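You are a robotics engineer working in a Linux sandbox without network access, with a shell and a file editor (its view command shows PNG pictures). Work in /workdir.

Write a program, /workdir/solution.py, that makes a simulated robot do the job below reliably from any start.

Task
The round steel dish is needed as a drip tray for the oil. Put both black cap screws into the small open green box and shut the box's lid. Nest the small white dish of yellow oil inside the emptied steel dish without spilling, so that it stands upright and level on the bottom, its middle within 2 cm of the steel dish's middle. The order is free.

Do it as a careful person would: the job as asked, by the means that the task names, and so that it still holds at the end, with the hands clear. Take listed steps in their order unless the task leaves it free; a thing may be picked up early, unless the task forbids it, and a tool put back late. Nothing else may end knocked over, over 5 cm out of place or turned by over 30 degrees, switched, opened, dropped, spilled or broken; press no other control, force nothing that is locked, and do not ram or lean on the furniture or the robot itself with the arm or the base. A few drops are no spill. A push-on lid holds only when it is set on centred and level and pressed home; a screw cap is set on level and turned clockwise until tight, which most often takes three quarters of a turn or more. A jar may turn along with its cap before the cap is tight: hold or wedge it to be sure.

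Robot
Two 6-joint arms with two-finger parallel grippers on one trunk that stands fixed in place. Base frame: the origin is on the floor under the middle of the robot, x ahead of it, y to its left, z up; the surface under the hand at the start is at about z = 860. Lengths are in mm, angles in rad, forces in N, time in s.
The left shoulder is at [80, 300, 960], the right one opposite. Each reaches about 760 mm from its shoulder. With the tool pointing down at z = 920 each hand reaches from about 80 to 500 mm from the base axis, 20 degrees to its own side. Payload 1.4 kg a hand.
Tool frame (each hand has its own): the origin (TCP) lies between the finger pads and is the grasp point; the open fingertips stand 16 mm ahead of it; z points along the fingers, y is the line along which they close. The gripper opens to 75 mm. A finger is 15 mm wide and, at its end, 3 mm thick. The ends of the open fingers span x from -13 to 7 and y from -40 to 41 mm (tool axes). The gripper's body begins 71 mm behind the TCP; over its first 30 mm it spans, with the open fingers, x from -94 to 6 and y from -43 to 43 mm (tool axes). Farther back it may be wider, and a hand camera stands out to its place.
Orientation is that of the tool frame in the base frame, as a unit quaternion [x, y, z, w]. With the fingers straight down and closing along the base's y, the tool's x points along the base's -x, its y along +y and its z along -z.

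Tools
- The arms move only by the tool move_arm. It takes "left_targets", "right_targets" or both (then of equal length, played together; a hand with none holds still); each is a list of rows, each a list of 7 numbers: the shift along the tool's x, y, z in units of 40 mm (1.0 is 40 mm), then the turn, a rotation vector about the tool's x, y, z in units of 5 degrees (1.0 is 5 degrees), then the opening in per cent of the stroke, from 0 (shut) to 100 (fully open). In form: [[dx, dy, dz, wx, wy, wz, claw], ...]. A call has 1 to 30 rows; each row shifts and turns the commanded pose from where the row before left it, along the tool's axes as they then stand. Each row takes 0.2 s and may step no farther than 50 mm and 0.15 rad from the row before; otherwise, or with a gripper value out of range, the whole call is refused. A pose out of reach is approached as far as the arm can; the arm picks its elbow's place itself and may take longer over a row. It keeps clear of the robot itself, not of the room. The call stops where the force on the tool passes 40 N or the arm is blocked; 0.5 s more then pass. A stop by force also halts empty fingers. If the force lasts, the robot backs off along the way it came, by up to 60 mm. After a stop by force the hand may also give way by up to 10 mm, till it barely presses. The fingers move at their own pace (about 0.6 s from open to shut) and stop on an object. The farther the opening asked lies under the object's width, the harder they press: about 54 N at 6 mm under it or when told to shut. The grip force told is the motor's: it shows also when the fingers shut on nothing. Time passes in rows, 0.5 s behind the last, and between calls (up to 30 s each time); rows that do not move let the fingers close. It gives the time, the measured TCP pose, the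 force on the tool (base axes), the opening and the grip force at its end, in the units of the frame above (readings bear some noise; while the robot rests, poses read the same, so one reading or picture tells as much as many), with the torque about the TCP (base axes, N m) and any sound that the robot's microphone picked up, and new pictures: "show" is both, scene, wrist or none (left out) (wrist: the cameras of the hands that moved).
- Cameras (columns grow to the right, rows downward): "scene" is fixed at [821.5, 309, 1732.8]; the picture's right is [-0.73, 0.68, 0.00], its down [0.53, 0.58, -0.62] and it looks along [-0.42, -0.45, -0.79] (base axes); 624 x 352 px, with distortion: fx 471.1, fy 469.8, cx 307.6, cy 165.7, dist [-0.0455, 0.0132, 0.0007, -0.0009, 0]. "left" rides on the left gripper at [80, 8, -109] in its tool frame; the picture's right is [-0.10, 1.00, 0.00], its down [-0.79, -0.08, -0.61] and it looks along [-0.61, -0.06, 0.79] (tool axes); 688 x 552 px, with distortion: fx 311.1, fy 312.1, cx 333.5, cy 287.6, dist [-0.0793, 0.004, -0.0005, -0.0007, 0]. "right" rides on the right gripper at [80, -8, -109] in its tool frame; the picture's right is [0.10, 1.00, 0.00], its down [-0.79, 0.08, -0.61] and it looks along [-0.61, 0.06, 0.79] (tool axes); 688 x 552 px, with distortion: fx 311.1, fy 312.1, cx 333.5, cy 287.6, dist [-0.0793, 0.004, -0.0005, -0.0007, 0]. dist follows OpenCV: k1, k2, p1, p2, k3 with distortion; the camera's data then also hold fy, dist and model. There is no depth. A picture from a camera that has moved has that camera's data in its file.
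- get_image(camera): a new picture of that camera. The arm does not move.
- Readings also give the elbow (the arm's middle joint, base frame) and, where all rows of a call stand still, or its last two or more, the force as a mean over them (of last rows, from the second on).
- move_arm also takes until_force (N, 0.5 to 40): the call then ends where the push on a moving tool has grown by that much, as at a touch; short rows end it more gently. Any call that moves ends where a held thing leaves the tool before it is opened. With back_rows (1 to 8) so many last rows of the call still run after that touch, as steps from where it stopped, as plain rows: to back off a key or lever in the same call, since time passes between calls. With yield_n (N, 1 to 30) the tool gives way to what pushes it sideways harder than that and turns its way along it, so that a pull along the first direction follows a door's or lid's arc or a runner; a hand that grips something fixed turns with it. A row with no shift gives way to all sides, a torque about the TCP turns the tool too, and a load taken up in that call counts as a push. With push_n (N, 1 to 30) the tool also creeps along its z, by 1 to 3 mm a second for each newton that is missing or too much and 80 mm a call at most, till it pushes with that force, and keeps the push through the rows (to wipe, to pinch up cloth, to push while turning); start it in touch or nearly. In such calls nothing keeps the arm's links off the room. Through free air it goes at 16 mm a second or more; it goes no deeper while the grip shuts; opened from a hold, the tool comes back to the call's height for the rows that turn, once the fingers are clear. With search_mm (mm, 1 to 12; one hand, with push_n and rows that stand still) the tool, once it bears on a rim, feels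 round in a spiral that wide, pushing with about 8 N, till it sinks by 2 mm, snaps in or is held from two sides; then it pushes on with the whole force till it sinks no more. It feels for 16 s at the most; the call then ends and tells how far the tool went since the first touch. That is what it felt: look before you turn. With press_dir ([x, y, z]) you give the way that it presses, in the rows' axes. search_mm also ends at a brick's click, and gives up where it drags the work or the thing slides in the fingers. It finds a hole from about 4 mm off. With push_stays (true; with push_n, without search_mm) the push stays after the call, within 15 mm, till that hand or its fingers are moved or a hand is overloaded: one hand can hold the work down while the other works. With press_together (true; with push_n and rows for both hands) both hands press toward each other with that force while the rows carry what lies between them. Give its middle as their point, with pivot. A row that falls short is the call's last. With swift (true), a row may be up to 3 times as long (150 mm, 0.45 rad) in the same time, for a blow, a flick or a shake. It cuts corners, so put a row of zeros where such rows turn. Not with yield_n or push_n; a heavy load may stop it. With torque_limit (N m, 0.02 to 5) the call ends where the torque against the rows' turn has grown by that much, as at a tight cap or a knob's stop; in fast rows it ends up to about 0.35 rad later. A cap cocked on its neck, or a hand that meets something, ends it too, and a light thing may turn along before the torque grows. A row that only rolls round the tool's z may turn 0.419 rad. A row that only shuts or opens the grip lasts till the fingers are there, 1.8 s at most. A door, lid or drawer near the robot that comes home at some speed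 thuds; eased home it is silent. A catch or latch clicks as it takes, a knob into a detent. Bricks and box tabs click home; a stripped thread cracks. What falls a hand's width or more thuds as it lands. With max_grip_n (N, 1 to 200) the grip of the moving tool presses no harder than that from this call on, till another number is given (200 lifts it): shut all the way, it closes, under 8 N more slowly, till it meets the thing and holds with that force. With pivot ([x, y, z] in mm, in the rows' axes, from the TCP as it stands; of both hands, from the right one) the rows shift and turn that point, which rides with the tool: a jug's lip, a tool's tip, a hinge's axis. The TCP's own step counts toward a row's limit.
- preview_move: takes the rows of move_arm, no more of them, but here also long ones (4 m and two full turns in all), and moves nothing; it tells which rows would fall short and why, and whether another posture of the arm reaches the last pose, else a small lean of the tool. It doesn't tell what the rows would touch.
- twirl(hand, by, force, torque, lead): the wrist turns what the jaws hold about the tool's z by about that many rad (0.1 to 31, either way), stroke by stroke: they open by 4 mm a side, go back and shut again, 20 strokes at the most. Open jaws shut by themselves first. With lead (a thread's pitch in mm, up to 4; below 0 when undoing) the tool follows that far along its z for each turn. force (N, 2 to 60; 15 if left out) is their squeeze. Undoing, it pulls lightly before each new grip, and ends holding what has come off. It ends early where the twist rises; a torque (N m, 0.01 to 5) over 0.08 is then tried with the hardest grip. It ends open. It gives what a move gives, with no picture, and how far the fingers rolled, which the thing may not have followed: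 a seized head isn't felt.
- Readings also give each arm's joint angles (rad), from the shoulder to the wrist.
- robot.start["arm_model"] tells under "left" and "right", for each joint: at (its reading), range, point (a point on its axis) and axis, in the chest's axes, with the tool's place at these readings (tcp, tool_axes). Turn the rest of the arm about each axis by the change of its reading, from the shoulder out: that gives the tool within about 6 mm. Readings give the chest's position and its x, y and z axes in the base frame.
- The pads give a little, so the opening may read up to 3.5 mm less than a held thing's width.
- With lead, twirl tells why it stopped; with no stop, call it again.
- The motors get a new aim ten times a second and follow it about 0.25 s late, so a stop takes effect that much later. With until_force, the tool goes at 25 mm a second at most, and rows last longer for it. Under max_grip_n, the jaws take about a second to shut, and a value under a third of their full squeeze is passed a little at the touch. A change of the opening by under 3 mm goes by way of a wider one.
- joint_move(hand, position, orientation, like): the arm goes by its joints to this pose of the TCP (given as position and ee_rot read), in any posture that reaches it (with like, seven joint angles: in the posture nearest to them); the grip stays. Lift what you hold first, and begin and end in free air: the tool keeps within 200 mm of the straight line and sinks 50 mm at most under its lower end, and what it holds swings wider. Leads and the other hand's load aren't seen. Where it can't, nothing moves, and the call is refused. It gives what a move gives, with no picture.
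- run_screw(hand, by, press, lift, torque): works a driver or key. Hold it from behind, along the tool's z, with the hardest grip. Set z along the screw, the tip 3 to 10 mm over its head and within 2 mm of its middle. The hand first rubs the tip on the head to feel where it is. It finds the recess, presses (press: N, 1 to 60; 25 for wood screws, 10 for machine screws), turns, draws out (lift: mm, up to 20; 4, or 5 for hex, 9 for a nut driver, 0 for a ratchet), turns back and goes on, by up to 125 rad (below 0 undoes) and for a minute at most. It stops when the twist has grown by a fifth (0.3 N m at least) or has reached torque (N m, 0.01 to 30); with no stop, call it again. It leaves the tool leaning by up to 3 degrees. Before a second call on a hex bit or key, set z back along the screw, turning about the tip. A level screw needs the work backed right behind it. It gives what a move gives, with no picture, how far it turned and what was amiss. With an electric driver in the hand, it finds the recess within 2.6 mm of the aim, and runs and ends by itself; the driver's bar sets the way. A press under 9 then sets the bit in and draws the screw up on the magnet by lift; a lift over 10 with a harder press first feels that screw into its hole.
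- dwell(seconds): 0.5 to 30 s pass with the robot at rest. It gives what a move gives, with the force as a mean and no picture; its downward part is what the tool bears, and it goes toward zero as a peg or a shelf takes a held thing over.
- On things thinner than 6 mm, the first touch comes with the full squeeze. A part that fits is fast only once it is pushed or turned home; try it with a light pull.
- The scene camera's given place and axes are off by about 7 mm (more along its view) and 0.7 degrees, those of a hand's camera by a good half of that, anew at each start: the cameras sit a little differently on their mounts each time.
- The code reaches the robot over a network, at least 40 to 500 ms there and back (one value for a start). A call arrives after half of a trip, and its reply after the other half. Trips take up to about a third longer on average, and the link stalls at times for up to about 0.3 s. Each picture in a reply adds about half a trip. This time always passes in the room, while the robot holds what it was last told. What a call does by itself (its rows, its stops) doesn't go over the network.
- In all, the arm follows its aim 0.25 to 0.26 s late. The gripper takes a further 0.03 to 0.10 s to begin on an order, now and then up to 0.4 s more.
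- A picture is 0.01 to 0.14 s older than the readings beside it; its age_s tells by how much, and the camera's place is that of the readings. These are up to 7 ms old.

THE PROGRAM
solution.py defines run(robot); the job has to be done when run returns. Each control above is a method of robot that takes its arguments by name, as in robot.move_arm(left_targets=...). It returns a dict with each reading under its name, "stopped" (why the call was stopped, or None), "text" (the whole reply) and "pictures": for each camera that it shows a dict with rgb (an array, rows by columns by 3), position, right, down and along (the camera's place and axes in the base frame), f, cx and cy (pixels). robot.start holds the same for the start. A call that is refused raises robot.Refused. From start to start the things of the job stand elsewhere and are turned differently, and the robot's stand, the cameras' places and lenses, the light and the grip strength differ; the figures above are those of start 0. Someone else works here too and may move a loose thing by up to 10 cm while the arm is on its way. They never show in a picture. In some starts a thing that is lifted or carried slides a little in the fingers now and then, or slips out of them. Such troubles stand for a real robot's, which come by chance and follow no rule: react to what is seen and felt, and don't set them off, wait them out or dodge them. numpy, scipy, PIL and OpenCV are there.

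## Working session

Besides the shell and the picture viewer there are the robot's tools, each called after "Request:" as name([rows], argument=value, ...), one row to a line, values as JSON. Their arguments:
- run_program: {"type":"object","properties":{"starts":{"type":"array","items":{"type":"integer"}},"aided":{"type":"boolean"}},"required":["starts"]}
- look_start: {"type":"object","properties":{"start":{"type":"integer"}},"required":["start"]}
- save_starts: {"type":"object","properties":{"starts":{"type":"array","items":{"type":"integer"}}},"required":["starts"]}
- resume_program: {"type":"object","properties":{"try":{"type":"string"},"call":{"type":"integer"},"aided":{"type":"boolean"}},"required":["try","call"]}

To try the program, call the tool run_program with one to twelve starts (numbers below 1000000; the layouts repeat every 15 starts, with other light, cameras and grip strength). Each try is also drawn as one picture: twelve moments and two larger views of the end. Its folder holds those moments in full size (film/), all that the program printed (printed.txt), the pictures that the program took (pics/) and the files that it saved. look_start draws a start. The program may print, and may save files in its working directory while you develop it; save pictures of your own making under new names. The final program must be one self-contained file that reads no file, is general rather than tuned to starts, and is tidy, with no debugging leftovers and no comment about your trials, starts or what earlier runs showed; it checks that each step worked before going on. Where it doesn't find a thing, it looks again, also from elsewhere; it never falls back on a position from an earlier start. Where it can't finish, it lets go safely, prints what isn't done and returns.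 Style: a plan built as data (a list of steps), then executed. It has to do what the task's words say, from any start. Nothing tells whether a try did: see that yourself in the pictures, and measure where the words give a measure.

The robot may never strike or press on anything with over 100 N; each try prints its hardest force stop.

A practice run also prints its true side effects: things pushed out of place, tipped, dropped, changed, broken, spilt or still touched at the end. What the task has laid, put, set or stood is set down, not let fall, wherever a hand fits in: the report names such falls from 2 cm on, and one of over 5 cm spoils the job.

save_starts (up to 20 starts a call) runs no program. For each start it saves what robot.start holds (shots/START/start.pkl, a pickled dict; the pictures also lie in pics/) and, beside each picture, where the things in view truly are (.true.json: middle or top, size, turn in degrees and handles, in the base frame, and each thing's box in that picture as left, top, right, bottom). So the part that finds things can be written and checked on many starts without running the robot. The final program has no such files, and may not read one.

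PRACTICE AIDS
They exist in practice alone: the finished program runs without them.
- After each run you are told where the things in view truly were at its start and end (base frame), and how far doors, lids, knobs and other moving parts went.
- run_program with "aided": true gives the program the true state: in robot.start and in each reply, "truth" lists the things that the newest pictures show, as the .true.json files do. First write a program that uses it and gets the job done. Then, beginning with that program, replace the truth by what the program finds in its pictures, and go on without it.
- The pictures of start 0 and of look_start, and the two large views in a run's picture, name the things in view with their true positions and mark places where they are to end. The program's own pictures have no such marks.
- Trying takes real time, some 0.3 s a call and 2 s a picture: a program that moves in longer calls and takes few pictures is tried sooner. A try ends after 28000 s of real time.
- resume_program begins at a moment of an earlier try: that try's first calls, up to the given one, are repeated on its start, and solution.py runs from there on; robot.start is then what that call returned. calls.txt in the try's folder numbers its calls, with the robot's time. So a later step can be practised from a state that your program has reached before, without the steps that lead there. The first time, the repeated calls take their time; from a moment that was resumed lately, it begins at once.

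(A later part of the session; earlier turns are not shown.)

```bash
cd /workdir && ls && cat build.sh && wc -l src/*.py && cat src/a_head.py src/f_ways.py
```

```text
__pycache__
bad4_3.pkl
bad4_4.pkl
build.sh
devhooks.py
devlib.py
dg.py
drawlib.py
dv.py
e1.py
e10.py
e11.py
e2.py
e3.py
e4.py
e5.py
e6.py
e7.py
e8.py
e9.py
final_v1.py
final_v2.py
fits.pkl
kin.py
lidlog.sh
mock.py
o3.txt
o4.txt
pics
plot.py
runs
sheet.py
shots
solution.py
src
start0
t1.py
t10.py
t11.py
t12.py
t13.py
t14.py
t15.py
t16.py
t17.py
t18.py
t19.py
t2.py
t20.py
t21.py
t22.py
t23.py
t24.py
t25.py
t26.py
t27.py
t28.py
t29.py
t3.py
t30.py
t31.py
t32.py
t33.py
t34.py
t4.py
t5.py
t6.py
t7.py
t8.py
t9.py
vs.py
#!/bin/bash
# build.sh final | dev | exp FILE
cd /workdir
python - <<'P' > solution.py
import glob
print("\n\n\n".join(open(f).read().strip("\n") for f in sorted(glob.glob("src/[a-y]*.py"))))
P
case $1 in
 dev) cat devhooks.py >> solution.py;;
 exp) cat $2 devhooks.py >> solution.py;;
esac
python -m py_compile solution.py
   76 src/a_head.py
  323 src/b_view.py
  102 src/c_find.py
  212 src/d_hand.py
   57 src/e_room.py
  139 src/f_ways.py
  353 src/g_job.py
   40 src/h_run.py
 1302 total
"""Screws from the steel dish into the green box, lid shut, the bowl of oil nested in the steel dish.

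The arms' readings are off by millimetres and degrees, so every thing is found by fitting its shape to a
hand camera's picture just before it is touched. Such a fit also tells the hand's level: how far it truly
leans about x and y, and how much higher it truly is, than it reads.
"""
from collections import namedtuple
from itertools import islice, product, takewhile

import cv2
import numpy as np
from scipy.ndimage import gaussian_filter1d, maximum_filter, minimum_filter
from scipy.spatial.transform import Rotation

# Shapes, in mm. Heights are over the bench; circles are given as radius and height.
BENCH = 860.0
UP = np.array([0.0, 0.0, 1.0])
STEEL_FLOOR = 14.0
STEEL_RIM, STEEL_MOUTH, STEEL_FLOOR_EDGE = (75.0, 42.0), (72.5, 43.0), (63.9, 12.6)
BOWL_WALL = ((42.6, 29.0), (38.8, 15.0), (31.0, 6.0), (22.0, 0.0))
BOWL_RIM, BOWL_MOUTH, OIL_EDGE = (41.3, 29.5), (40.2, 29.5), (37.5, 21.4)
BOWL_SLOPE, PINCH = 0.28, (39.4, 21.5)
SCREW_HEAD, SCREW_SHANK, SCREW_LENGTH = 12.0, 6.2, 31.7
BOX_HALF, BOX_DEPTH, BOX_HEIGHT, BOX_WALL, BOX_FLOOR = 28.0, 28.0, 54.2, 1.25, 2.0
LID_LENGTH, FLAP_AT, FLAP_DEPTH, FLAP_HALF = 56.3, 52.6, 9.6, 25.0
# Cross-sections of a finger: tool z, least and greatest tool x, thickness.
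FINGER = np.array([[16.0, -6.0, 6.0, 2.8], [-10.0, -26.0, 6.8, 6.8], [-62.0, -54.0, 8.0, 22.5]])
# The finger's flared edge runs out into a heel: tool x, tool z, thickness.
HEEL = np.array([[-26.0, -10.0, 6.8], [-48.0, -33.0, 14.0], [-94.0, -43.0, 20.0]])
FINGERTIP, SCREW_PAD = np.array([0.0, 0.0, 16.0]), np.array([-1.0, 0.0, 10.0])
RELEASE, BOWL_OPENING, SKIM, CARRY = 8.0, 26.0, 14.0, 66.0
# The arm's links, and how far, in rad, each joint's command leads it before it follows.
BASE_LINK, UPPER_ARM, FOREARM, WRIST_LINK, WRIST_TO_TOOL = 20.0, 264.0, 252.2, 74.1, np.array([44.4, 0.0, 166.0])
PLAY = np.array([0.003, 0.0115, 0.004, 0.004, 0.002, 0.002])

NAMES = {"steel": "steel dish", "bowl": "bowl of oil", "box": "green box"}
LID_ANGLES = (2.1, 2.6, 1.4, 0.7, 0.0)

Fit = namedtuple("Fit", "state match count")
Screw = namedtuple("Screw", "foot axis rest fit score sound")
Load = namedtuple("Load", "name foot axis taken_at")


class Miss(Exception):
    """Something did not work out this time."""


def turn(vector):
    return Rotation.from_rotvec(vector).as_matrix()


def heading(angle):
    return np.array([np.cos(angle), np.sin(angle), 0.0])


def unit(vector):
    return vector / np.linalg.norm(vector)


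def at(place, height):
    """The point so high over a place on the bench."""
    return np.array([place[0], place[1], BENCH + height])


def apart(one, other):
    return np.hypot(one[0] - other[0], one[1] - other[1])


def ring(radius, height, count=72):
    angle = np.arange(count) * 2 * np.pi / count
    return np.c_[radius * np.cos(angle), radius * np.sin(angle), np.full(count, height)]


def block(xs, ys, zs):
    return np.array([[x, y, z] for x in xs for y in ys for z in zs], float)



# ---------------------------------------------------------------- choosing how to touch the things
# A course is a list of poses; in the first of them the hand hovers and takes its last look.

def raised(pose, height):
    return pose[0] + height * UP, pose[1]


def tool_choices(hand, position, swings, rolls, least_tilt=0.15, more=(0.0,)):
    """Tool axes for each swing off the arm's own direction and each roll, tilted as little as reaches a position."""
    for swing, roll in product(swings, rolls):
        azimuth = hand.azimuth(position) + swing
        tilts = (tilt for tilt in np.arange(least_tilt, 1.5, 0.05) if hand.reaches(position, aim(azimuth, tilt, roll)))
        for least in islice(tilts, 1):
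            yield from (aim(azimuth, least + extra, roll) for extra in more)


def screw_points(foot, axis):
    return np.vstack([points[::2] for points, _ in screw_parts(foot, axis)] + [foot])


def screw_grasp(hand, foot, axis, obstacles):
    """The course that takes a screw by its upper end or, where it lies, across its shank or from end to end."""
    terrains, options = [Terrain(obstacles, margin, 2) for margin in (9, 5, 2)], []
    if abs(axis[2]) > 0.9:
        ways = [(foot + 27 * axis, None, 36) if axis[2] > 0 else (foot + axis, None, 46)]
    else:
        ways = [(foot + 19 * axis, np.cross(UP, axis), 32), (foot + 16 * axis - 2 * UP, axis, 54)]
    for rank, (point, closing, widest) in enumerate(ways):
        for axes in tool_choices(hand, point + 50 * UP, np.linspace(-0.9, 0.9, 13), (0, -0.45, 0.45, -1.57, 1.57), 0.3):
            askew = abs(axes[2, 1]) if closing is None else np.linalg.norm(np.cross(axes[:, 1], closing))
            pose = point - axes @ SCREW_PAD, axes
            for opening in (widest, widest - 9) if askew < 0.45 and hand.reaches(*pose) else ():
                lifts = [terrain.lowest(pose[0], hand_points(opening) @ axes.T) - pose[0][2] for terrain in terrains]
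                cost = 3 * askew + 0.5 * rank + 0.3 * sum(lift > 5 for lift in lifts) + 0.05 * (widest - opening)
                cost += np.arccos(-axes[2, 2]) + 0.5 * abs(hand.joints(*pose)[4])
                if lifts[-1] < 5:
                    options.append((cost, raised(pose, max(lifts[-1], 0)), opening))
    if not options:
        raise Miss("the fingers find no room at the screw")
    _, pose, hand.opening = min(options, key=lambda option: option[0])
    return [raised(pose, 42), pose]


def screw_seat(hand, box, held, obstacles, inmates):
    """The course of a held screw in through the middle of the box and down at a side, leaving room for the next."""
    foot, box_axes, _, _ = box_frames(box)
    spots = block(np.arange(-12, 13, 3), np.arange(-12, 13, 3), (0,)) @ box_axes.T + foot
    for_hand, fingers = Terrain(obstacles + inmates, 3.5, 2), hand_points(hand.width + RELEASE)
    for_screw = Terrain([wall_posts(box), lid_posts(box)] + inmates, 1, 1)
    swings, rolls, ways, costs = np.linspace(-1.2, 1.2, 17), np.linspace(-1.6, 1.6, 11), [], []
    for axes in tool_choices(hand, at(box, 95), swings, rolls, more=(0, 0.15, 0.3)):
        screw = screw_points(*held) @ axes.T
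        places = spots - (screw.min(0) + screw.max(0)) / 2
        heights = np.maximum(for_hand.lowest(places, fingers @ axes.T), for_screw.lowest(places, screw))
        falls = heights + screw[:, 2].min() - BENCH - BOX_FLOOR
        ways.append((axes, places, heights, falls))
        awkward = 10 * np.hypot(*(axes @ held[1])[:2]) + 4 * abs(hand.joints(foot, axes)[4])
        costs.append(np.maximum(falls, 4) + 3 * np.maximum(falls - 38, 0) + awkward)
    if not ways:
        raise Miss("the box is out of reach")
    best, gaps = np.min(costs, 0), np.linalg.norm(spots[:, None] - spots, axis=-1)
    if inmates:
        spot = np.argmin(best - 0.1 * apart(spots.T, inmates[0][0]))
    else:
        pair = np.unravel_index(np.argmin(best[:, None] + best - 0.3 * gaps + 30 * (gaps < 27)), gaps.shape)
        spot = max(pair, key=lambda index: apart(spots[index], hand.shoulder))
    axes, places, heights, falls = ways[np.argmin(np.array(costs)[:, spot])]
    if falls[spot] > 49:
        raise Miss("the screw cannot be brought low enough into the box")
    door = min(np.flatnonzero(gaps[spot] < 13), key=lambda index: max(falls[index], 42) + apart(spots[index], foot))
    rim = heights[spot] - falls[spot] + BOX_HEIGHT - BOX_FLOOR
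    inside = max(rim - 10, heights[door], heights[spot])
    steps = [(door, max(rim + 16, inside + 10)), (door, inside), (spot, inside), (spot, heights[spot])]
    return [(np.r_[places[index, :2], height], axes) for index, height in steps]


def over_lid(points, spots):
    """How far over each spot of the lid an origin stands when the points it carries touch the lid, in its axes."""
    places = spots[..., None, :] + points[:, :2] - [0, LID_LENGTH / 2]
    over = np.all(abs(places) < [BOX_HALF, LID_LENGTH / 2], -1)
    return np.where(over, 0.5 - points[:, 2], -999.0).max(-1)


def lid_pushes(hand, hinge, lids, fineness):
    """Ways to push the lid through its frames, the squarest first: tool axes and the fingertip's places."""
    spots = np.stack(np.meshgrid(np.arange(-30, 31, 5.0), np.arange(20, 56, 5.0), indexing="ij"), -1)
    points, middle, options = hand_points(0) - FINGERTIP, hinge + lids[0] @ [0, 42, 0], []
    swings, rolls = np.linspace(-1.2, 1.2, 1 + 12 * fineness), np.linspace(-1.6, 1.6, 1 + 6 * fineness)
    for axes in tool_choices(hand, middle, swings, rolls, more=(0, 0.1 / fineness, 0.2 / fineness, 0.35 / fineness)):
        heights = np.array([over_lid(points @ axes.T @ lid, spots) for lid in lids])
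        slope = (maximum_filter(heights, (1, 3, 3)) - minimum_filter(heights, (1, 3, 3))).max(0) / 10
        costs = np.hypot(1, slope) * 42 / np.minimum(spots[..., 1], 42) + abs(spots[..., 0]) / 80 + spots[..., 1] / 100
        costs += 0.3 * np.linalg.norm(spin_between(axes, aim(hand.azimuth(middle), 0.3)))
        costs[(heights.min(0) < -10) | (heights.max(0) > 45)] = np.inf
        for index in np.argsort(costs[1:-1, 1:-1], None)[:6]:
            i, j = np.add(np.unravel_index(index, costs[1:-1, 1:-1].shape), 1)
            tips = [hinge + lid @ [*spots[i, j], height] for lid, height in zip(lids, heights[:, i, j])]
            options.append((costs[i, j], axes, tips))
    return [option[1:] for option in sorted(options, key=lambda option: option[0]) if option[0] < 4]


def lid_stroke(hand, box, end, obstacles):
    """The course on which the shut fingers come in behind the lid and push it to an angle."""
    hinge, lids = box_frames(box)[2], [box_frames([*box[:3], angle])[3] for angle in np.linspace(box[3], end, 6)]
    points, walls = hand_points(0), Terrain([wall_posts(box)], 4, 4)
    for gap, least_bend, fineness in ((14, 0.4, 1), (8, 0.3, 2), (5, 0.2, 3)):
        around = Terrain(obstacles, gap, gap)
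        for axes, tips in lid_pushes(hand, hinge, lids, fineness):
            behind = tips[0] + gap * lids[0][:, 2]
            course = [(tip - axes @ FINGERTIP, axes) for tip in [behind - 40 * axes[:, 2], behind] + tips]
            if all(hand.reaches(*pose, least_bend) and around.clears(pose, points)
                   and walls.clears(raised(pose, 20 * (end < 0)), points) for pose in course):
                return course
    raise Miss("the fingers find no way behind the lid")


def pinch_pose(foot, side, flip, lean):
    """The fingers lie along the bowl's wall on one of its sides and lean toward their straight edge."""
    inward = turn(side * UP) @ [-np.cos(BOWL_SLOPE), 0, np.sin(BOWL_SLOPE)]
    down = turn(side * UP) @ [-np.sin(BOWL_SLOPE), 0, -np.cos(BOWL_SLOPE)]
    axes = np.c_[np.cross(flip * inward, down), flip * inward, down] @ turn([0, -lean, 0])
    return foot + PINCH[0] * heading(side) + PINCH[1] * UP - axes @ (FINGERTIP - [0, 0, 2 * lean]), axes


def bowl_pinch(hand, foot, steel, obstacles):
    """The course that pinches the bowl's wall above the oil, so that the bowl can stay level up to the steel dish."""
    terrain, options = Terrain(obstacles, 6, 6), []
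    for side, flip, lean in product(np.arange(36) * np.pi / 18, (-1, 1), np.linspace(0.1, 1.0, 10)):
        pose = pinch_pose(foot, side, flip, lean)
        spots = (foot, at(foot, CARRY), at(steel, CARRY), at(steel, STEEL_FLOOR))
        if all(hand.reaches(pose[0] + spot - foot, pose[1], 0.5) for spot in spots):
            if terrain.clears(pose, hand_points(BOWL_OPENING)):
                options.append((abs(lean - 0.25) + 0.1 * abs(hand.joints(*pose)[4]), pose))
    if not options:
        raise Miss("the bowl cannot be taken so that it stays level")
    pose = min(options, key=lambda option: option[0])[1]
    return [raised(pose, 30), pose]
```

```bash
cd /workdir && cat src/g_job.py src/h_run.py
```

```text
# ---------------------------------------------------------------- the job

class Job:
    """What is known of the things, and the steps that work on them. A step that does not work out raises Miss."""

    def __init__(self, robot):
        self.robot, self.left, self.right = robot, Hand(robot, "left"), Hand(robot, "right")
        self.steel = self.bowl = self.box = None
        self.screw, self.other_screws, self.stowed, self.fallen_at = None, [], [], None

    # ---- getting about

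    def obstacles(self, *but):
        known = {"steel": (self.steel, steel_posts), "bowl": (self.bowl, bowl_posts),
                 "box": (self.box, wall_posts), "lid": (self.box, lid_posts)}
        return [shape(numbers) for name, (numbers, shape) in known.items() if numbers is not None and name not in but]

    def travel(self, hand, goal):
        """Goes to a pose, as high on the way as it takes to pass over everything."""
        start = hand.pose
        if distance(start, goal) < 15:
            return hand.settle(goal, 4, 2)
        terrain, points = Terrain(self.obstacles(), 18, 18), hand.points()
        top = max(terrain.lowest(position, points @ axes.T) for position, axes in between(start, goal, 12))
        up, down = (raised(pose, max(top - pose[0][2], 0)) for pose in (start, goal))
        way = between(start, up, 35) + between(up, down, 70) + between(down, goal, 35)[:-1]
        hand.move([hand.leaned(*pose) for pose in way] + [goal], 36)

    def close_in(self, hand, place, plan, look_again):
        """Hovers at the start of a planned course till its thing is seen to stay in its place; gives the course."""
        course = plan()
        for _ in range(6):
            self.travel(hand, course[0])
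            before, place = place, look_again()
            shift, change = np.r_[place[:2] - before[:2], 0], np.linalg.norm(place[:3] - before[:3])
            course = [(position + shift, axes) for position, axes in course] if change < 12 else plan()
            if change < 4:
                self.travel(hand, course[0])
                return course
        raise Miss("the thing does not stay in its place")

    # ---- looking

    def views(self, hand, place):
        """Views of a place from straight on, then from either side."""
        for back, aside, height in ((45, 0, 135), (80, 0.7, 170), (80, -0.7, 170)):
            azimuth = hand.azimuth(place) + aside
            pose = hand.leaned(at(place, height) - back * heading(azimuth), aim(azimuth, 0.4))
            least = Terrain(self.obstacles(), 18, 25).lowest(pose[0], hand_points(hand.width) @ pose[1].T)
            self.travel(hand, hand.leaned(*raised(pose, max(least - pose[0][2], 0))))
            yield hand.look()

    def sweep(self, hand):
        """Views of all the bench that a hand reaches."""
        for azimuth in (0.0, 0.45, -0.45, 0.85, -0.85):
            yield next(self.views(hand, hand.shoulder + 560 * heading(azimuth)))

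    def floor_at(self, place):
        return STEEL_FLOOR if self.steel is not None and place is not None and apart(place, self.steel) < 70 else 0.0

    def spot(self, view, name, near, hand=None):
        """Seeks a thing in a view; where it is found, notes its numbers and the level of the hand that looked."""
        floor = np.array([0, 0, self.floor_at(near) if name == "bowl" else 0])
        view.level = view.level - floor
        if name == "box":
            fit = find_box(view, near, LID_ANGLES if near is None else (self.box[3],))
            fit = fit or near is not None and find_box(view, near, LID_ANGLES)
        else:
            fit = find_bowl(view, near) if name == "bowl" else find_steel(view, near)
        view.level = view.level + floor
        if fit:
            setattr(self, name, fit.state[3:])
        if fit and hand:
            hand.adopt(view, fit.state[:3] + floor)
        return bool(fit)

    def scene(self):
        return View(self.robot.get_image(camera="scene")["pictures"]["scene"])

    def sight(self, hand, name):
        """Finds a thing round its last place, else where the scene camera sees it, else anywhere; gives the view."""
        for lead in ("last place", "scene"):
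            if self.spot(self.scene(), name, None) if lead == "scene" else getattr(self, name) is not None:
                for view in self.views(hand, getattr(self, name)):
                    if self.spot(view, name, getattr(self, name), hand):
                        return view
        for view in self.sweep(hand):
            if self.spot(view, name, None, hand):
                return view
        raise Miss(f"the {NAMES[name]} is not to be seen")

    def resight(self, hand, name):
        """A thing's numbers from a look where the hand is, else from above."""
        if not self.spot(hand.look(), name, getattr(self, name), hand):
            self.sight(hand, name)
        return getattr(self, name)

    def spot_screw(self, view, near, within, likely=on_head):
        """Notes the screws outside the box that a view shows round a place, and takes the nearest as the next one."""
        view.level_spread, found = np.minimum(view.level_spread, [0.01, 0.01, 2.5]), []
        for floor in (STEEL_FLOOR, 0.0):
            def wanted(place):
                return self.floor_at(place) == floor and apart(place, near) < within and apart(place, self.box) > 37
            found += find_screws(view, floor, wanted, likely)
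        if found:
            self.screw, *self.other_screws = sorted(found, key=lambda screw: apart(screw.foot, near))
            self.right.adopt(view, self.screw.fit.state[:3])
        return bool(found)

    def seek_screw(self, near, within):
        """Whether a screw is seen round a place from any side; the nearer big thing tells the hand's level."""
        name = min(("steel", "box"), key=lambda name: apart(getattr(self, name), near))
        for view in self.views(self.right, near):
            self.spot(view, name, getattr(self, name), self.right)
            if self.spot_screw(view, near, within):
                return True
        return False

    def resight_screw(self):
        hand, near, view = self.right, self.screw.foot, self.right.look()
        if self.floor_at(near):
            self.spot(view, "steel", self.steel, hand)
        if not (self.spot_screw(view, near, 25, self.screw.rest) or self.seek_screw(near, 130)):
            raise Miss("the screw is gone from its place")
        return self.shank()

    def shank(self):
        return self.screw.foot + 24 * self.screw.axis

    # ---- the steps

    def survey(self):
        """Lifts the hands and finds the three big things."""
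        for hand in (self.left, self.right):
            hand.move([hand.leaned(*raised(hand.pose, max(BENCH + 140 - hand.position[2], 0)))], 40)
        view = self.scene()
        missing = [name for name in NAMES if not self.spot(view, name, None)]
        for name in missing:
            hand = self.left if name == "bowl" else self.right
            self.sight(hand, name)
            self.park(hand.side)

    def stow_screw(self, count):
        """Brings the number of screws in the box up to a count."""
        hand = self.right
        while len(self.stowed) < count:
            if hand.load is None and self.find_loose_screw():
                self.pick_screw()
            if hand.load:
                self.seat_screw()

    def find_loose_screw(self):
        """Finds a screw that is still out; tells False if the one that fell can only be in the box."""
        hand = self.right
        hand.opening = 36.0
        if self.fallen_at is not None:
            if self.seek_screw(self.fallen_at, 140 if self.floor_at(self.fallen_at) == 0 else 200):
                return True
            in_box, self.fallen_at = apart(self.fallen_at, self.box) < 60, None
            if in_box:
                self.stowed.append(np.array([0, 0, -15.0]))
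                return False
        view = self.sight(hand, "steel")
        near_side = self.steel - 5 * heading(hand.azimuth(self.steel))[:2]
        if self.spot_screw(view, near_side, 75) or self.seek_screw(self.steel, 180):
            return True
        if any(self.spot_screw(view, hand.position, 220) for view in self.sweep(hand)):
            return True
        raise Miss("no loose screw is to be seen")

    def pick_screw(self):
        hand = self.right

        def plan():
            others = [screw_posts(other.foot, other.axis) for other in self.other_screws]
            return screw_grasp(hand, self.screw.foot, self.screw.axis, self.obstacles() + others)

        _, pose = self.close_in(hand, self.shank(), plan, self.resight_screw)
        self.fallen_at = self.screw.foot
        hand.move([raised(pose, 12)], 10)
        hand.move([pose], 6)
        if hand.position[2] > pose[0][2] + 7:
            raise Miss("a finger came down on something")
        hand.settle(pose, 3)
        hand.grip(0)
        foot, axis = hand.axes.T @ (self.screw.foot - hand.position), hand.axes.T @ self.screw.axis
        lengthwise = abs(axis[1]) > 0.7
        thickness = SCREW_LENGTH if lengthwise else 2 * SCREW_HEAD if self.screw.rest is on_tip else 2 * SCREW_SHANK
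        if not thickness - 6 < hand.width < thickness + 3:
            raise Miss("the fingers did not get the screw")
        middle, axis = (foot + 16 * axis) * [1, 0, 1], unit(axis * ([0, 1, 0] if lengthwise else [1, 0, 1]))
        hand.take("screw", middle - 16 * axis, axis)
        hand.move([raised(hand.pose, 20)], 8)

    def seat_screw(self):
        hand = self.right

        def plan():
            foot, axes, _, _ = box_frames(self.box)
            inmates = [screw_posts(foot + axes @ spot, UP) for spot in self.stowed]
            return screw_seat(hand, self.box, hand.load[1:3], self.obstacles(), inmates)

        self.sight(hand, "box")
        if self.box[3] < 1.3:
            raise Miss("the box is not open")
        hover, door, *inside = self.close_in(hand, self.box, plan, lambda: self.resight(hand, "box"))
        hand.move([door], 8)
        if hand.position[2] > door[0][2] + 10:
            raise Miss("the screw came down on the box's rim")
        hand.move(inside, 6)
        hand.settle(inside[-1], 3, 2)
        foot, axes, _, _ = box_frames(self.box)
        spot = (hand.position + hand.axes @ hand.load.foot - foot) @ axes
        hand.release(hand.width + RELEASE)
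        hand.move([inside[0], door, hover], 10)
        self.fallen_at = foot
        if self.spot_screw(self.sight(hand, "box"), foot, 90):
            raise Miss("the screw did not stay in the box")
        self.stowed.append(np.r_[spot[:2], BOX_FLOOR])
        self.fallen_at = None

    def shut_lid(self):
        """Pushes the lid over in one stroke and home in another, harder each time that it is seen not to be shut."""
        hand, clicked = self.right, False
        self.sight(hand, "box")
        hand.grip(0)
        for stroke in range(5):
            end = 0.75 if self.box[3] > 1.25 else -0.2 - 0.04 * stroke

            def plan():
                return lid_stroke(hand, self.box, end, self.obstacles("box", "lid"))

            course = self.close_in(hand, self.box, plan, lambda: self.resight(hand, "box"))
            hand.move(course[1:2], 12)
            hand.move(course[2:], 6)
            clicked = clicked or "click" in hand.reading["text"]
            self.box[3] = end + 0.14 if end > 0 else 0.0
            hand.move([raised(course[-1], 25)], 12)
            self.sight(hand, "box")
            if self.box[3] < (0.12 if clicked else 0.04) and end < 0:
                return
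        raise Miss("the lid does not go home")

    def nest_bowl(self):
        hand = self.left
        if hand.load is None:
            self.pick_bowl()
        self.seat_bowl()
        self.check_bowl()

    def pick_bowl(self):
        hand = self.left
        hand.opening = BOWL_OPENING
        self.sight(hand, "steel")
        self.sight(hand, "bowl")

        def foot():
            return at(self.bowl, self.floor_at(self.bowl))

        def plan():
            return bowl_pinch(hand, foot(), self.steel, self.obstacles("bowl"))

        _, pose = self.close_in(hand, self.bowl, plan, lambda: self.resight(hand, "bowl"))
        hand.move([raised(pose, 13)], 6)
        hand.settle(raised(pose, 13), 3, 2)
        hand.move([pose], 4)
        hand.settle(pose, 2, 3)
        hand.grip(0)
        if not 1.2 < hand.width < 11:
            raise Miss("the fingers did not get the bowl's wall")
        hand.take("bowl", hand.axes.T @ (foot() - hand.position), hand.axes.T @ UP)

    def over(self, place, height):
        """The left hand's pose that holds the bowl level, so high over a place."""
        axes = self.left.load.taken_at[1]
        return at(place, height) - axes @ self.left.load.foot, axes

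    def bring_bowl(self):
        """Carries the bowl just over the bench as far as the way is free, and lifts it there to pass the rim."""
        hand = self.left
        start = hand.position + hand.axes @ hand.load.foot
        low = max(self.floor_at(start) + SKIM, start[2] - BENCH)
        terrain, points = Terrain(self.obstacles("bowl"), 15, 4), hand.points()
        way = between(self.over(start, low), self.over(self.steel, low), 5)
        way = [self.over(start, low), *takewhile(lambda pose: terrain.clears(pose, points), way)]
        for pose, pace in ((way[0], 5), (way[-1], 12), (raised(way[-1], CARRY - low), 8)):
            hand.move([pose], pace)
            hand.settle(pose, 5, 2)

    def seat_bowl(self):
        hand = self.left
        self.bring_bowl()
        for _ in range(5):
            before = self.steel
            hand.move([self.over(before, CARRY)], 12)
            if not self.spot(hand.look(), "steel", before, hand):
                hand.move([self.over(before + 70 * heading(hand.azimuth(before) + 2.4)[:2], CARRY)], 12)
                if not self.spot(hand.look(), "steel", before, hand):
                    raise Miss("the steel dish is not to be seen under the bowl")
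            if apart(before, self.steel) < 12:
                break
        hand.settle(self.over(self.steel, CARRY), 4, 2)
        hand.move([self.over(self.steel, STEEL_FLOOR + 10)], 7)
        hand.move([self.over(self.steel, STEEL_FLOOR)], 3)
        self.bowl = self.steel.copy()
        hand.release(BOWL_OPENING)
        hand.move([raised(hand.pose, 40)], 8)

    def check_bowl(self):
        view = self.sight(self.left, "steel")
        view.level_spread = np.array([0.015, 0.015, 2.0])
        if not self.spot(view, "bowl", self.steel):
            raise Miss("the bowl is not seen standing in the steel dish")
        if apart(self.bowl, self.steel) > 15:
            raise Miss("the bowl stands off the steel dish's middle")

    def park(self, side):
        hand = getattr(self, side)
        self.travel(hand, hand.leaned(hand.shoulder + [330, 0, 50], aim(0, 0.3)))

    # ---- after a miss

    def regroup(self):
        """Notes where a thing has fallen, and frees and lifts a hand that is down among the things."""
        for hand in (self.left, self.right):
            if hand.load and not hand.holds():
                place = hand.position + hand.axes @ hand.load.foot
                if hand.load.name == "bowl":
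                    self.bowl = place[:2]
                else:
                    self.fallen_at = place
                hand.load = None
            if hand.load is None and hand.position[2] < BENCH + 90:
                hand.grip(max(hand.width + RELEASE, hand.opening))
                hand.move([raised(hand.pose, 30)], 10)

    def let_go(self):
        """Puts what is still held back where it was taken, and draws both hands back."""
        for hand in (self.left, self.right):
            if hand.load:
                above = raised(hand.load.taken_at, CARRY)
                hand.move([raised(hand.pose, max(above[0][2] - hand.position[2], 0))], 8)
                if hand.load.name == "bowl":
                    hand.move([above], 12)
                else:
                    self.travel(hand, above)
                hand.move([hand.load.taken_at], 6)
                hand.release(hand.width + 20)
            self.park(hand.side)


# Each step: what it brings about, how, and which earlier step it needs.
Step = namedtuple("Step", "goal action arguments needs")
PLAN = [
    Step("find the things", Job.survey, (), None),
    Step("first screw into the box", Job.stow_screw, (1,), "find the things"),
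    Step("second screw into the box", Job.stow_screw, (2,), "first screw into the box"),
    Step("shut the box's lid", Job.shut_lid, (), "second screw into the box"),
    Step("right hand clear", Job.park, ("right",), None),
    Step("nest the bowl of oil in the steel dish", Job.nest_bowl, (), "second screw into the box"),
    Step("left hand clear", Job.park, ("left",), None),
]
TRIES = 8


def attempt(job, action, *arguments):
    """Runs an action; tells whether it worked."""
    try:
        action(job, *arguments)
        return True
    except (Miss, job.robot.Refused) as trouble:
        print(f"{action.__name__}: {trouble}")
        return False


def carry_out(job, step):
    for _ in range(TRIES):
        if attempt(job, step.action, *step.arguments):
            return True
        attempt(job, Job.regroup)
    attempt(job, Job.let_go)
    return False


def run(robot):
    job, done = Job(robot), {None}
    for step in PLAN:
        if step.needs in done and carry_out(job, step):
            done.add(step.goal)
    undone = [step.goal for step in PLAN if step.goal not in done]
    print("Not done: " + "; ".join(undone) if undone else "The job is done.")
```

```bash
cd /workdir && cat src/d_hand.py src/e_room.py
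```

```text
# ---------------------------------------------------------------- the hands
# A pose is a position and a matrix whose columns are the tool's axes.

def aim(azimuth, tilt, roll=0.0):
    """Tool axes that lean from straight down toward an azimuth; at no roll the fingers close across it."""
    return turn(azimuth * UP) @ turn([0, -tilt, 0]) @ np.diag([-1.0, 1.0, -1.0]) @ turn([0, 0, roll])


def spin_between(axes, other):
    return Rotation.from_matrix(axes.T @ other).as_rotvec()


def distance(pose, other):
    """How far two poses lie apart, a turn counted as its arc at 300 mm."""
    return max(np.linalg.norm(other[0] - pose[0]), 300 * np.linalg.norm(spin_between(pose[1], other[1])))


def between(pose, goal, step):
    """Poses on the straight way to a goal, at most a step apart."""
    count, spin = 1 + int(distance(pose, goal) / step), spin_between(pose[1], goal[1])
    return [(pose[0] + share * (goal[0] - pose[0]), pose[1] @ turn(share * spin))
            for share in np.arange(1, count + 1) / count]


def along_edges(points, step=4.0):
    """Points along the open line through some points."""
    return np.vstack([np.linspace(a, b, 2 + int(np.linalg.norm(b - a) / step)) for a, b in zip(points, points[1:])])


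def body_parts(width):
    return [block((-94, 10), (-width / 2 - 25, width / 2 + 25), (-62, -90)), block((-94, 10), (-50, 50), (-65, -100))]


def hand_points(width):
    """Points on the fingers, the gripper's body, the camera and the wrist, in the tool frame."""
    lines = [along_edges(np.array([[cut[x], side * (width / 2 + outer * cut[3]), cut[0]] for cut in FINGER]))
             for side in (-1, 1) for x in (1, 2) for outer in (0, 1)]
    lines += [along_edges(np.array([[x, side * (width / 2 + outer * thick), z] for x, z, thick in HEEL]))
              for side in (-1, 1) for outer in (0, 0.5, 1)]
    lines += [along_edges(np.array([[-6, y, 16], [6, y, 16]])) for y in (-width / 2 - 2, width / 2 + 2)]
    half = max(50, width / 2 + 25)
    lines += [along_edges(np.array([[x, -half, -64], [x, half, -64]]), 10) for x in np.linspace(-94, 10, 8)]
    lines += [ring(22, 0, 12) @ turn(axis) + [88, 0, -116] for axis in np.pi / 2 * np.eye(3)]
    lines += [along_edges(np.array([[10, 0, -110], [80, 0, -110]]), 10)]
    lines += [ring(50, z, 16) + [-44, 0, 0] for z in (-110, -150, -190)]
    return np.vstack(lines)


class Hand:
    def __init__(self, robot, side):
        self.robot, self.side, self.reading = robot, side, robot.start
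        self.shoulder = np.array([60.0, 300.0 if side == "left" else -300.0, 960.0])
        self.level, self.levelled_at = np.zeros(3), None
        self.lead, self.expected = np.zeros(6), None
        self.opening, self.load = 75.0, None
        self.mount = self.find_mount(robot.start["pictures"][side])

    def read_pose(self):
        return (np.array(self.reading[self.side + "_position"], float),
                Rotation.from_quat(self.reading[self.side + "_ee_rot"]).as_matrix())

    @property
    def position(self):
        return self.read_pose()[0] + self.level[2] * UP

    @property
    def axes(self):
        return turn([*self.level[:2], 0]) @ self.read_pose()[1]

    @property
    def pose(self):
        return self.position, self.axes

    @property
    def width(self):
        return self.reading[self.side + "_grip_width"]

    def as_read(self, position, axes):
        return position - self.level[2] * UP, turn([*self.level[:2], 0]).T @ axes

    def azimuth(self, place):
        return np.arctan2(place[1] - self.shoulder[1], place[0] - self.shoulder[0])

    def joints(self, position, axes):
        """The angles of base, upper arm, elbow and the wrist's pitch, swing and roll for a pose as it is read."""
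        wrist = position - axes @ WRIST_TO_TOOL - self.shoulder
        out = unit(wrist * [1, 1, 0])
        side = np.cross(UP, out)
        link = unit(axes[:, 2] - side * (axes[:, 2] @ side))
        back, joint = np.cross(link, side), wrist - WRIST_LINK * link - BASE_LINK * out
        stretch = (joint @ joint - UPPER_ARM ** 2 - FOREARM ** 2) / (2 * UPPER_ARM * FOREARM)
        bend = np.arccos(np.clip(stretch, -1, 0.96))
        fore = np.arctan2(joint[2], joint @ out) - np.arctan2(np.sin(bend), FOREARM / UPPER_ARM + np.cos(bend))
        pitch = fore + np.pi / 2 - np.arctan2(link @ out, -link[2])
        swing, roll = np.arcsin(axes[:, 2] @ side), np.arctan2(axes[:, 1] @ back, -axes[:, 0] @ back)
        return np.array([np.arctan2(out[1], out[0]), fore + bend, bend, pitch, swing, roll])

    def pose_at(self, joints):
        base, upper, bend, pitch, swing, roll = joints
        rise = np.array([0.0, upper, upper - bend, upper - bend - pitch])
        links = np.array([BASE_LINK, UPPER_ARM, FOREARM, WRIST_LINK])
        axes = aim(base, rise[3] + np.pi / 2) @ turn([-swing, 0, 0]) @ turn([0, 0, roll])
        wrist = self.shoulder + links @ np.cos(rise) * heading(base) + links @ np.sin(rise) * UP
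        return wrist + axes @ WRIST_TO_TOOL, axes

    def reaches(self, position, axes, least_bend=0.4):
        """Whether the arm takes a pose with its elbow bent and its wrist's joints inside their ranges."""
        _, _, bend, pitch, swing, roll = self.joints(*self.as_read(position, axes))
        return least_bend < bend < 2.2 and -1.2 < pitch < 1.68 and abs(swing) < 1.25 and abs(roll) < 1.95

    def leaned(self, position, axes):
        """The pose with the tool leaned outward as far as it takes to reach it."""
        outward = np.cross(heading(self.azimuth(position)), UP)
        choices = (turn(lean * outward) @ axes for lean in np.arange(0, 1.2, 0.04))
        return position, next((choice for choice in choices if self.reaches(position, choice)), axes)

    def find_mount(self, picture):
        """The camera's true place and axes in the tool frame, from the outlines of the fingers."""
        view, (position, axes) = View(picture), self.read_pose()
        view.eye = view.pivot = axes.T @ (view.eye - position)
        view.axes, view.level_spread = axes.T @ view.axes, np.full(3, 1e-5)
        view.clear[int(view.lens[1, 2]) + 90:] = False

        def shape(error, eye):
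            return [((points - eye) @ turn(error[3:]).T + eye + error[:3], "black")
                    for points in finger_parts(self.width)]

        error = view.fit(shape, np.zeros(9), [4, 4, 4, 0.004, 0.004, 0.004], (20, 14, 10, 8, 5, 3, 2)).state[3:]
        return view.eye - turn(error[3:]).T @ error[:3], turn(error[3:]).T @ view.axes

    def load_parts(self):
        """The convex parts of what is held, in the tool frame."""
        if self.load is None:
            return []
        if self.load.name == "screw":
            return [points for points, _ in screw_parts(self.load.foot, self.load.axis)]
        return [np.vstack([ring(*circle, 24) for circle in BOWL_WALL]) @ self.load.taken_at[1] + self.load.foot]

    def points(self):
        """Points on the hand and on what it holds, in the tool frame."""
        return np.vstack([hand_points(max(self.opening, self.width)), *self.load_parts()])

    def look(self):
        """A view from the hand, with the hand itself and its load masked."""
        view = View(self.robot.get_image(camera=self.side)["pictures"][self.side])
        position, axes = self.read_pose()
        view.eye, view.axes, view.pivot = position + axes @ self.mount[0], axes @ self.mount[1], position
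        doubt = min(0.25 + distance((position, axes), self.levelled_at) / 300, 1.0) if self.levelled_at else 1.0
        view.close, view.level, view.level_spread = True, self.level, doubt * np.array([0.05, 0.05, 8.0])
        parts = finger_parts(self.width) + body_parts(self.width) + self.load_parts()
        view.hide([points @ self.axes.T + self.position for points in parts])
        return view

    def adopt(self, view, level):
        """Takes over the level that a fit found in a view."""
        self.level = view.level = level
        self.levelled_at = self.read_pose()

    def holds(self):
        return self.width > (1.2 if self.load.name == "bowl" else 6)

    def run_rows(self, rows):
        for first in range(0, len(rows), 30):
            self.reading = self.robot.move_arm(**{self.side + "_targets": rows[first:first + 30]})
            if self.load and not self.holds():
                raise Miss(f"the {self.load.name} slipped out of the fingers")
            if self.reading["stopped"]:
                raise Miss(f"the {self.side} arm was stopped: {self.reading['stopped']}")

    def move(self, poses, pace):
        """Goes through poses in straight lines, at so many mm a row.

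        A joint follows only once its command leads it by its play, so that lead is turned where the joint turns."""
        pose = self.read_pose()
        joints = self.joints(*pose)
        if self.expected is not None:
            joints += 0.5 * np.clip(self.expected - joints, -0.01, 0.01)
        commands = [joints + self.lead]
        for goal in (self.as_read(*goal) for goal in poses):
            for index, step in enumerate(between(pose, goal, pace)):
                need = self.joints(*step) - joints
                moving = (need * self.lead > 0) | (abs(need) > 0.001)
                lead = np.where(moving, np.sign(need) * PLAY, self.lead)
                if index == 0 and np.any(lead != self.lead):
                    commands.append(joints + lead)
                joints, self.lead = joints + need * moving, lead
                commands.append(joints + lead)
            pose = goal
        self.expected, course = joints, [self.pose_at(command) for command in commands]
        course[1:] = [step for pair in zip(course, course[1:]) for step in between(*pair, 44.0)]
        self.run_rows([[*(axes.T @ (goal - position) / 40).tolist(),
                        *(np.degrees(spin_between(axes, goal_axes)) / 5).tolist(), self.opening / 0.75]
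                       for (position, axes), (goal, goal_axes) in zip(course, course[1:])])

    def settle(self, pose, within, tries=4):
        """Goes to a pose nearby and makes up for what the soft joints leave of the way."""
        for _ in range(tries):
            if np.linalg.norm(self.position - pose[0]) > within or distance(self.pose, pose) > 8:
                self.move([pose], 10)

    def grip(self, opening):
        self.opening = float(min(opening, 75))
        self.run_rows([[0.0] * 6 + [self.opening / 0.75]] * 2)

    def take(self, name, foot, axis):
        """Notes what the fingers have got, by its foot and axis in the tool frame."""
        self.load = Load(name, foot, axis, self.pose)

    def release(self, opening):
        self.load = None
        self.grip(opening)

# ---------------------------------------------------------------- keeping clear
# An obstacle is a list of posts: x, y, top and radius.

def posts(points, radius=1.0):
    return np.c_[points, np.full(len(points), radius)]


def steel_posts(place):
    return np.vstack([posts(ring(*circle, 120) + at(place, 0), 1.5) for circle in ((74, 42), (70, 28), (66, 17))]
                     + [posts([at(place, STEEL_FLOOR)], 66)])


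def bowl_posts(place):
    return posts([at(place, BOWL_RIM[1] + 1)], BOWL_WALL[0][0])


def screw_posts(foot, axis):
    lying = np.hypot(axis[0], axis[1])
    return np.array([[*(foot + run * axis + radius * lying * UP), radius] for run, radius in
                     ((2, 12), (7, 8), (12, 6.5), (19, 6.5), (26, 6.5), (SCREW_LENGTH - 5 * lying, 6.5))])


def wall_posts(box):
    foot, axes, _, _ = box_frames(box)
    corners = np.array([[-1, -1], [1, -1], [1, 1], [-1, 1], [-1, -1]]) * [BOX_HALF - 1, BOX_DEPTH - 1]
    walls = along_edges(np.c_[corners, np.full(5, BOX_HEIGHT)], 2) @ axes.T + foot
    return np.vstack([posts(walls, 1.0), posts([at(box, BOX_FLOOR)], 27)])


def lid_posts(box):
    _, _, hinge, lid_axes = box_frames(box)
    across = np.linspace(1 - BOX_HALF, BOX_HALF - 1, 19)
    lid = np.vstack([block(across, np.linspace(0, LID_LENGTH, 15), (0,)),
                     block(across[1:-1], (FLAP_AT,), np.linspace(0, -FLAP_DEPTH, 4))]) @ lid_axes.T + hinge
    return posts(lid)


class Terrain:
    """The heights of the obstacles over the bench, each widened by a margin and raised by a gap."""
    CORNER = np.array([100.0, -800.0])

    def __init__(self, obstacles, margin, gap=0.0):
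        self.tops = np.full((1600, 900), BENCH + gap, np.float32)
        every = np.vstack([np.zeros((0, 4)), *obstacles])
        for x, y, top, radius in every[np.argsort(every[:, 2])]:
            middle = np.round(16 * ([x, y] - self.CORNER)).astype(int).tolist()
            cv2.circle(self.tops, middle, int(16 * (radius + margin)), float(top + gap), -1, shift=4)

    def lowest(self, places, points):
        """The least height, over each of the places, of an origin that carries points which must stay clear."""
        cells = np.round(np.asarray(places)[..., None, :2] + points[:, :2] - self.CORNER).astype(int)
        cells = np.clip(cells, 0, np.array(self.tops.shape[::-1]) - 1)
        return (self.tops[cells[..., 1], cells[..., 0]] - points[:, 2]).max(-1)

    def clears(self, pose, points):
        return pose[0][2] >= self.lowest(pose[0], points @ pose[1].T)
```

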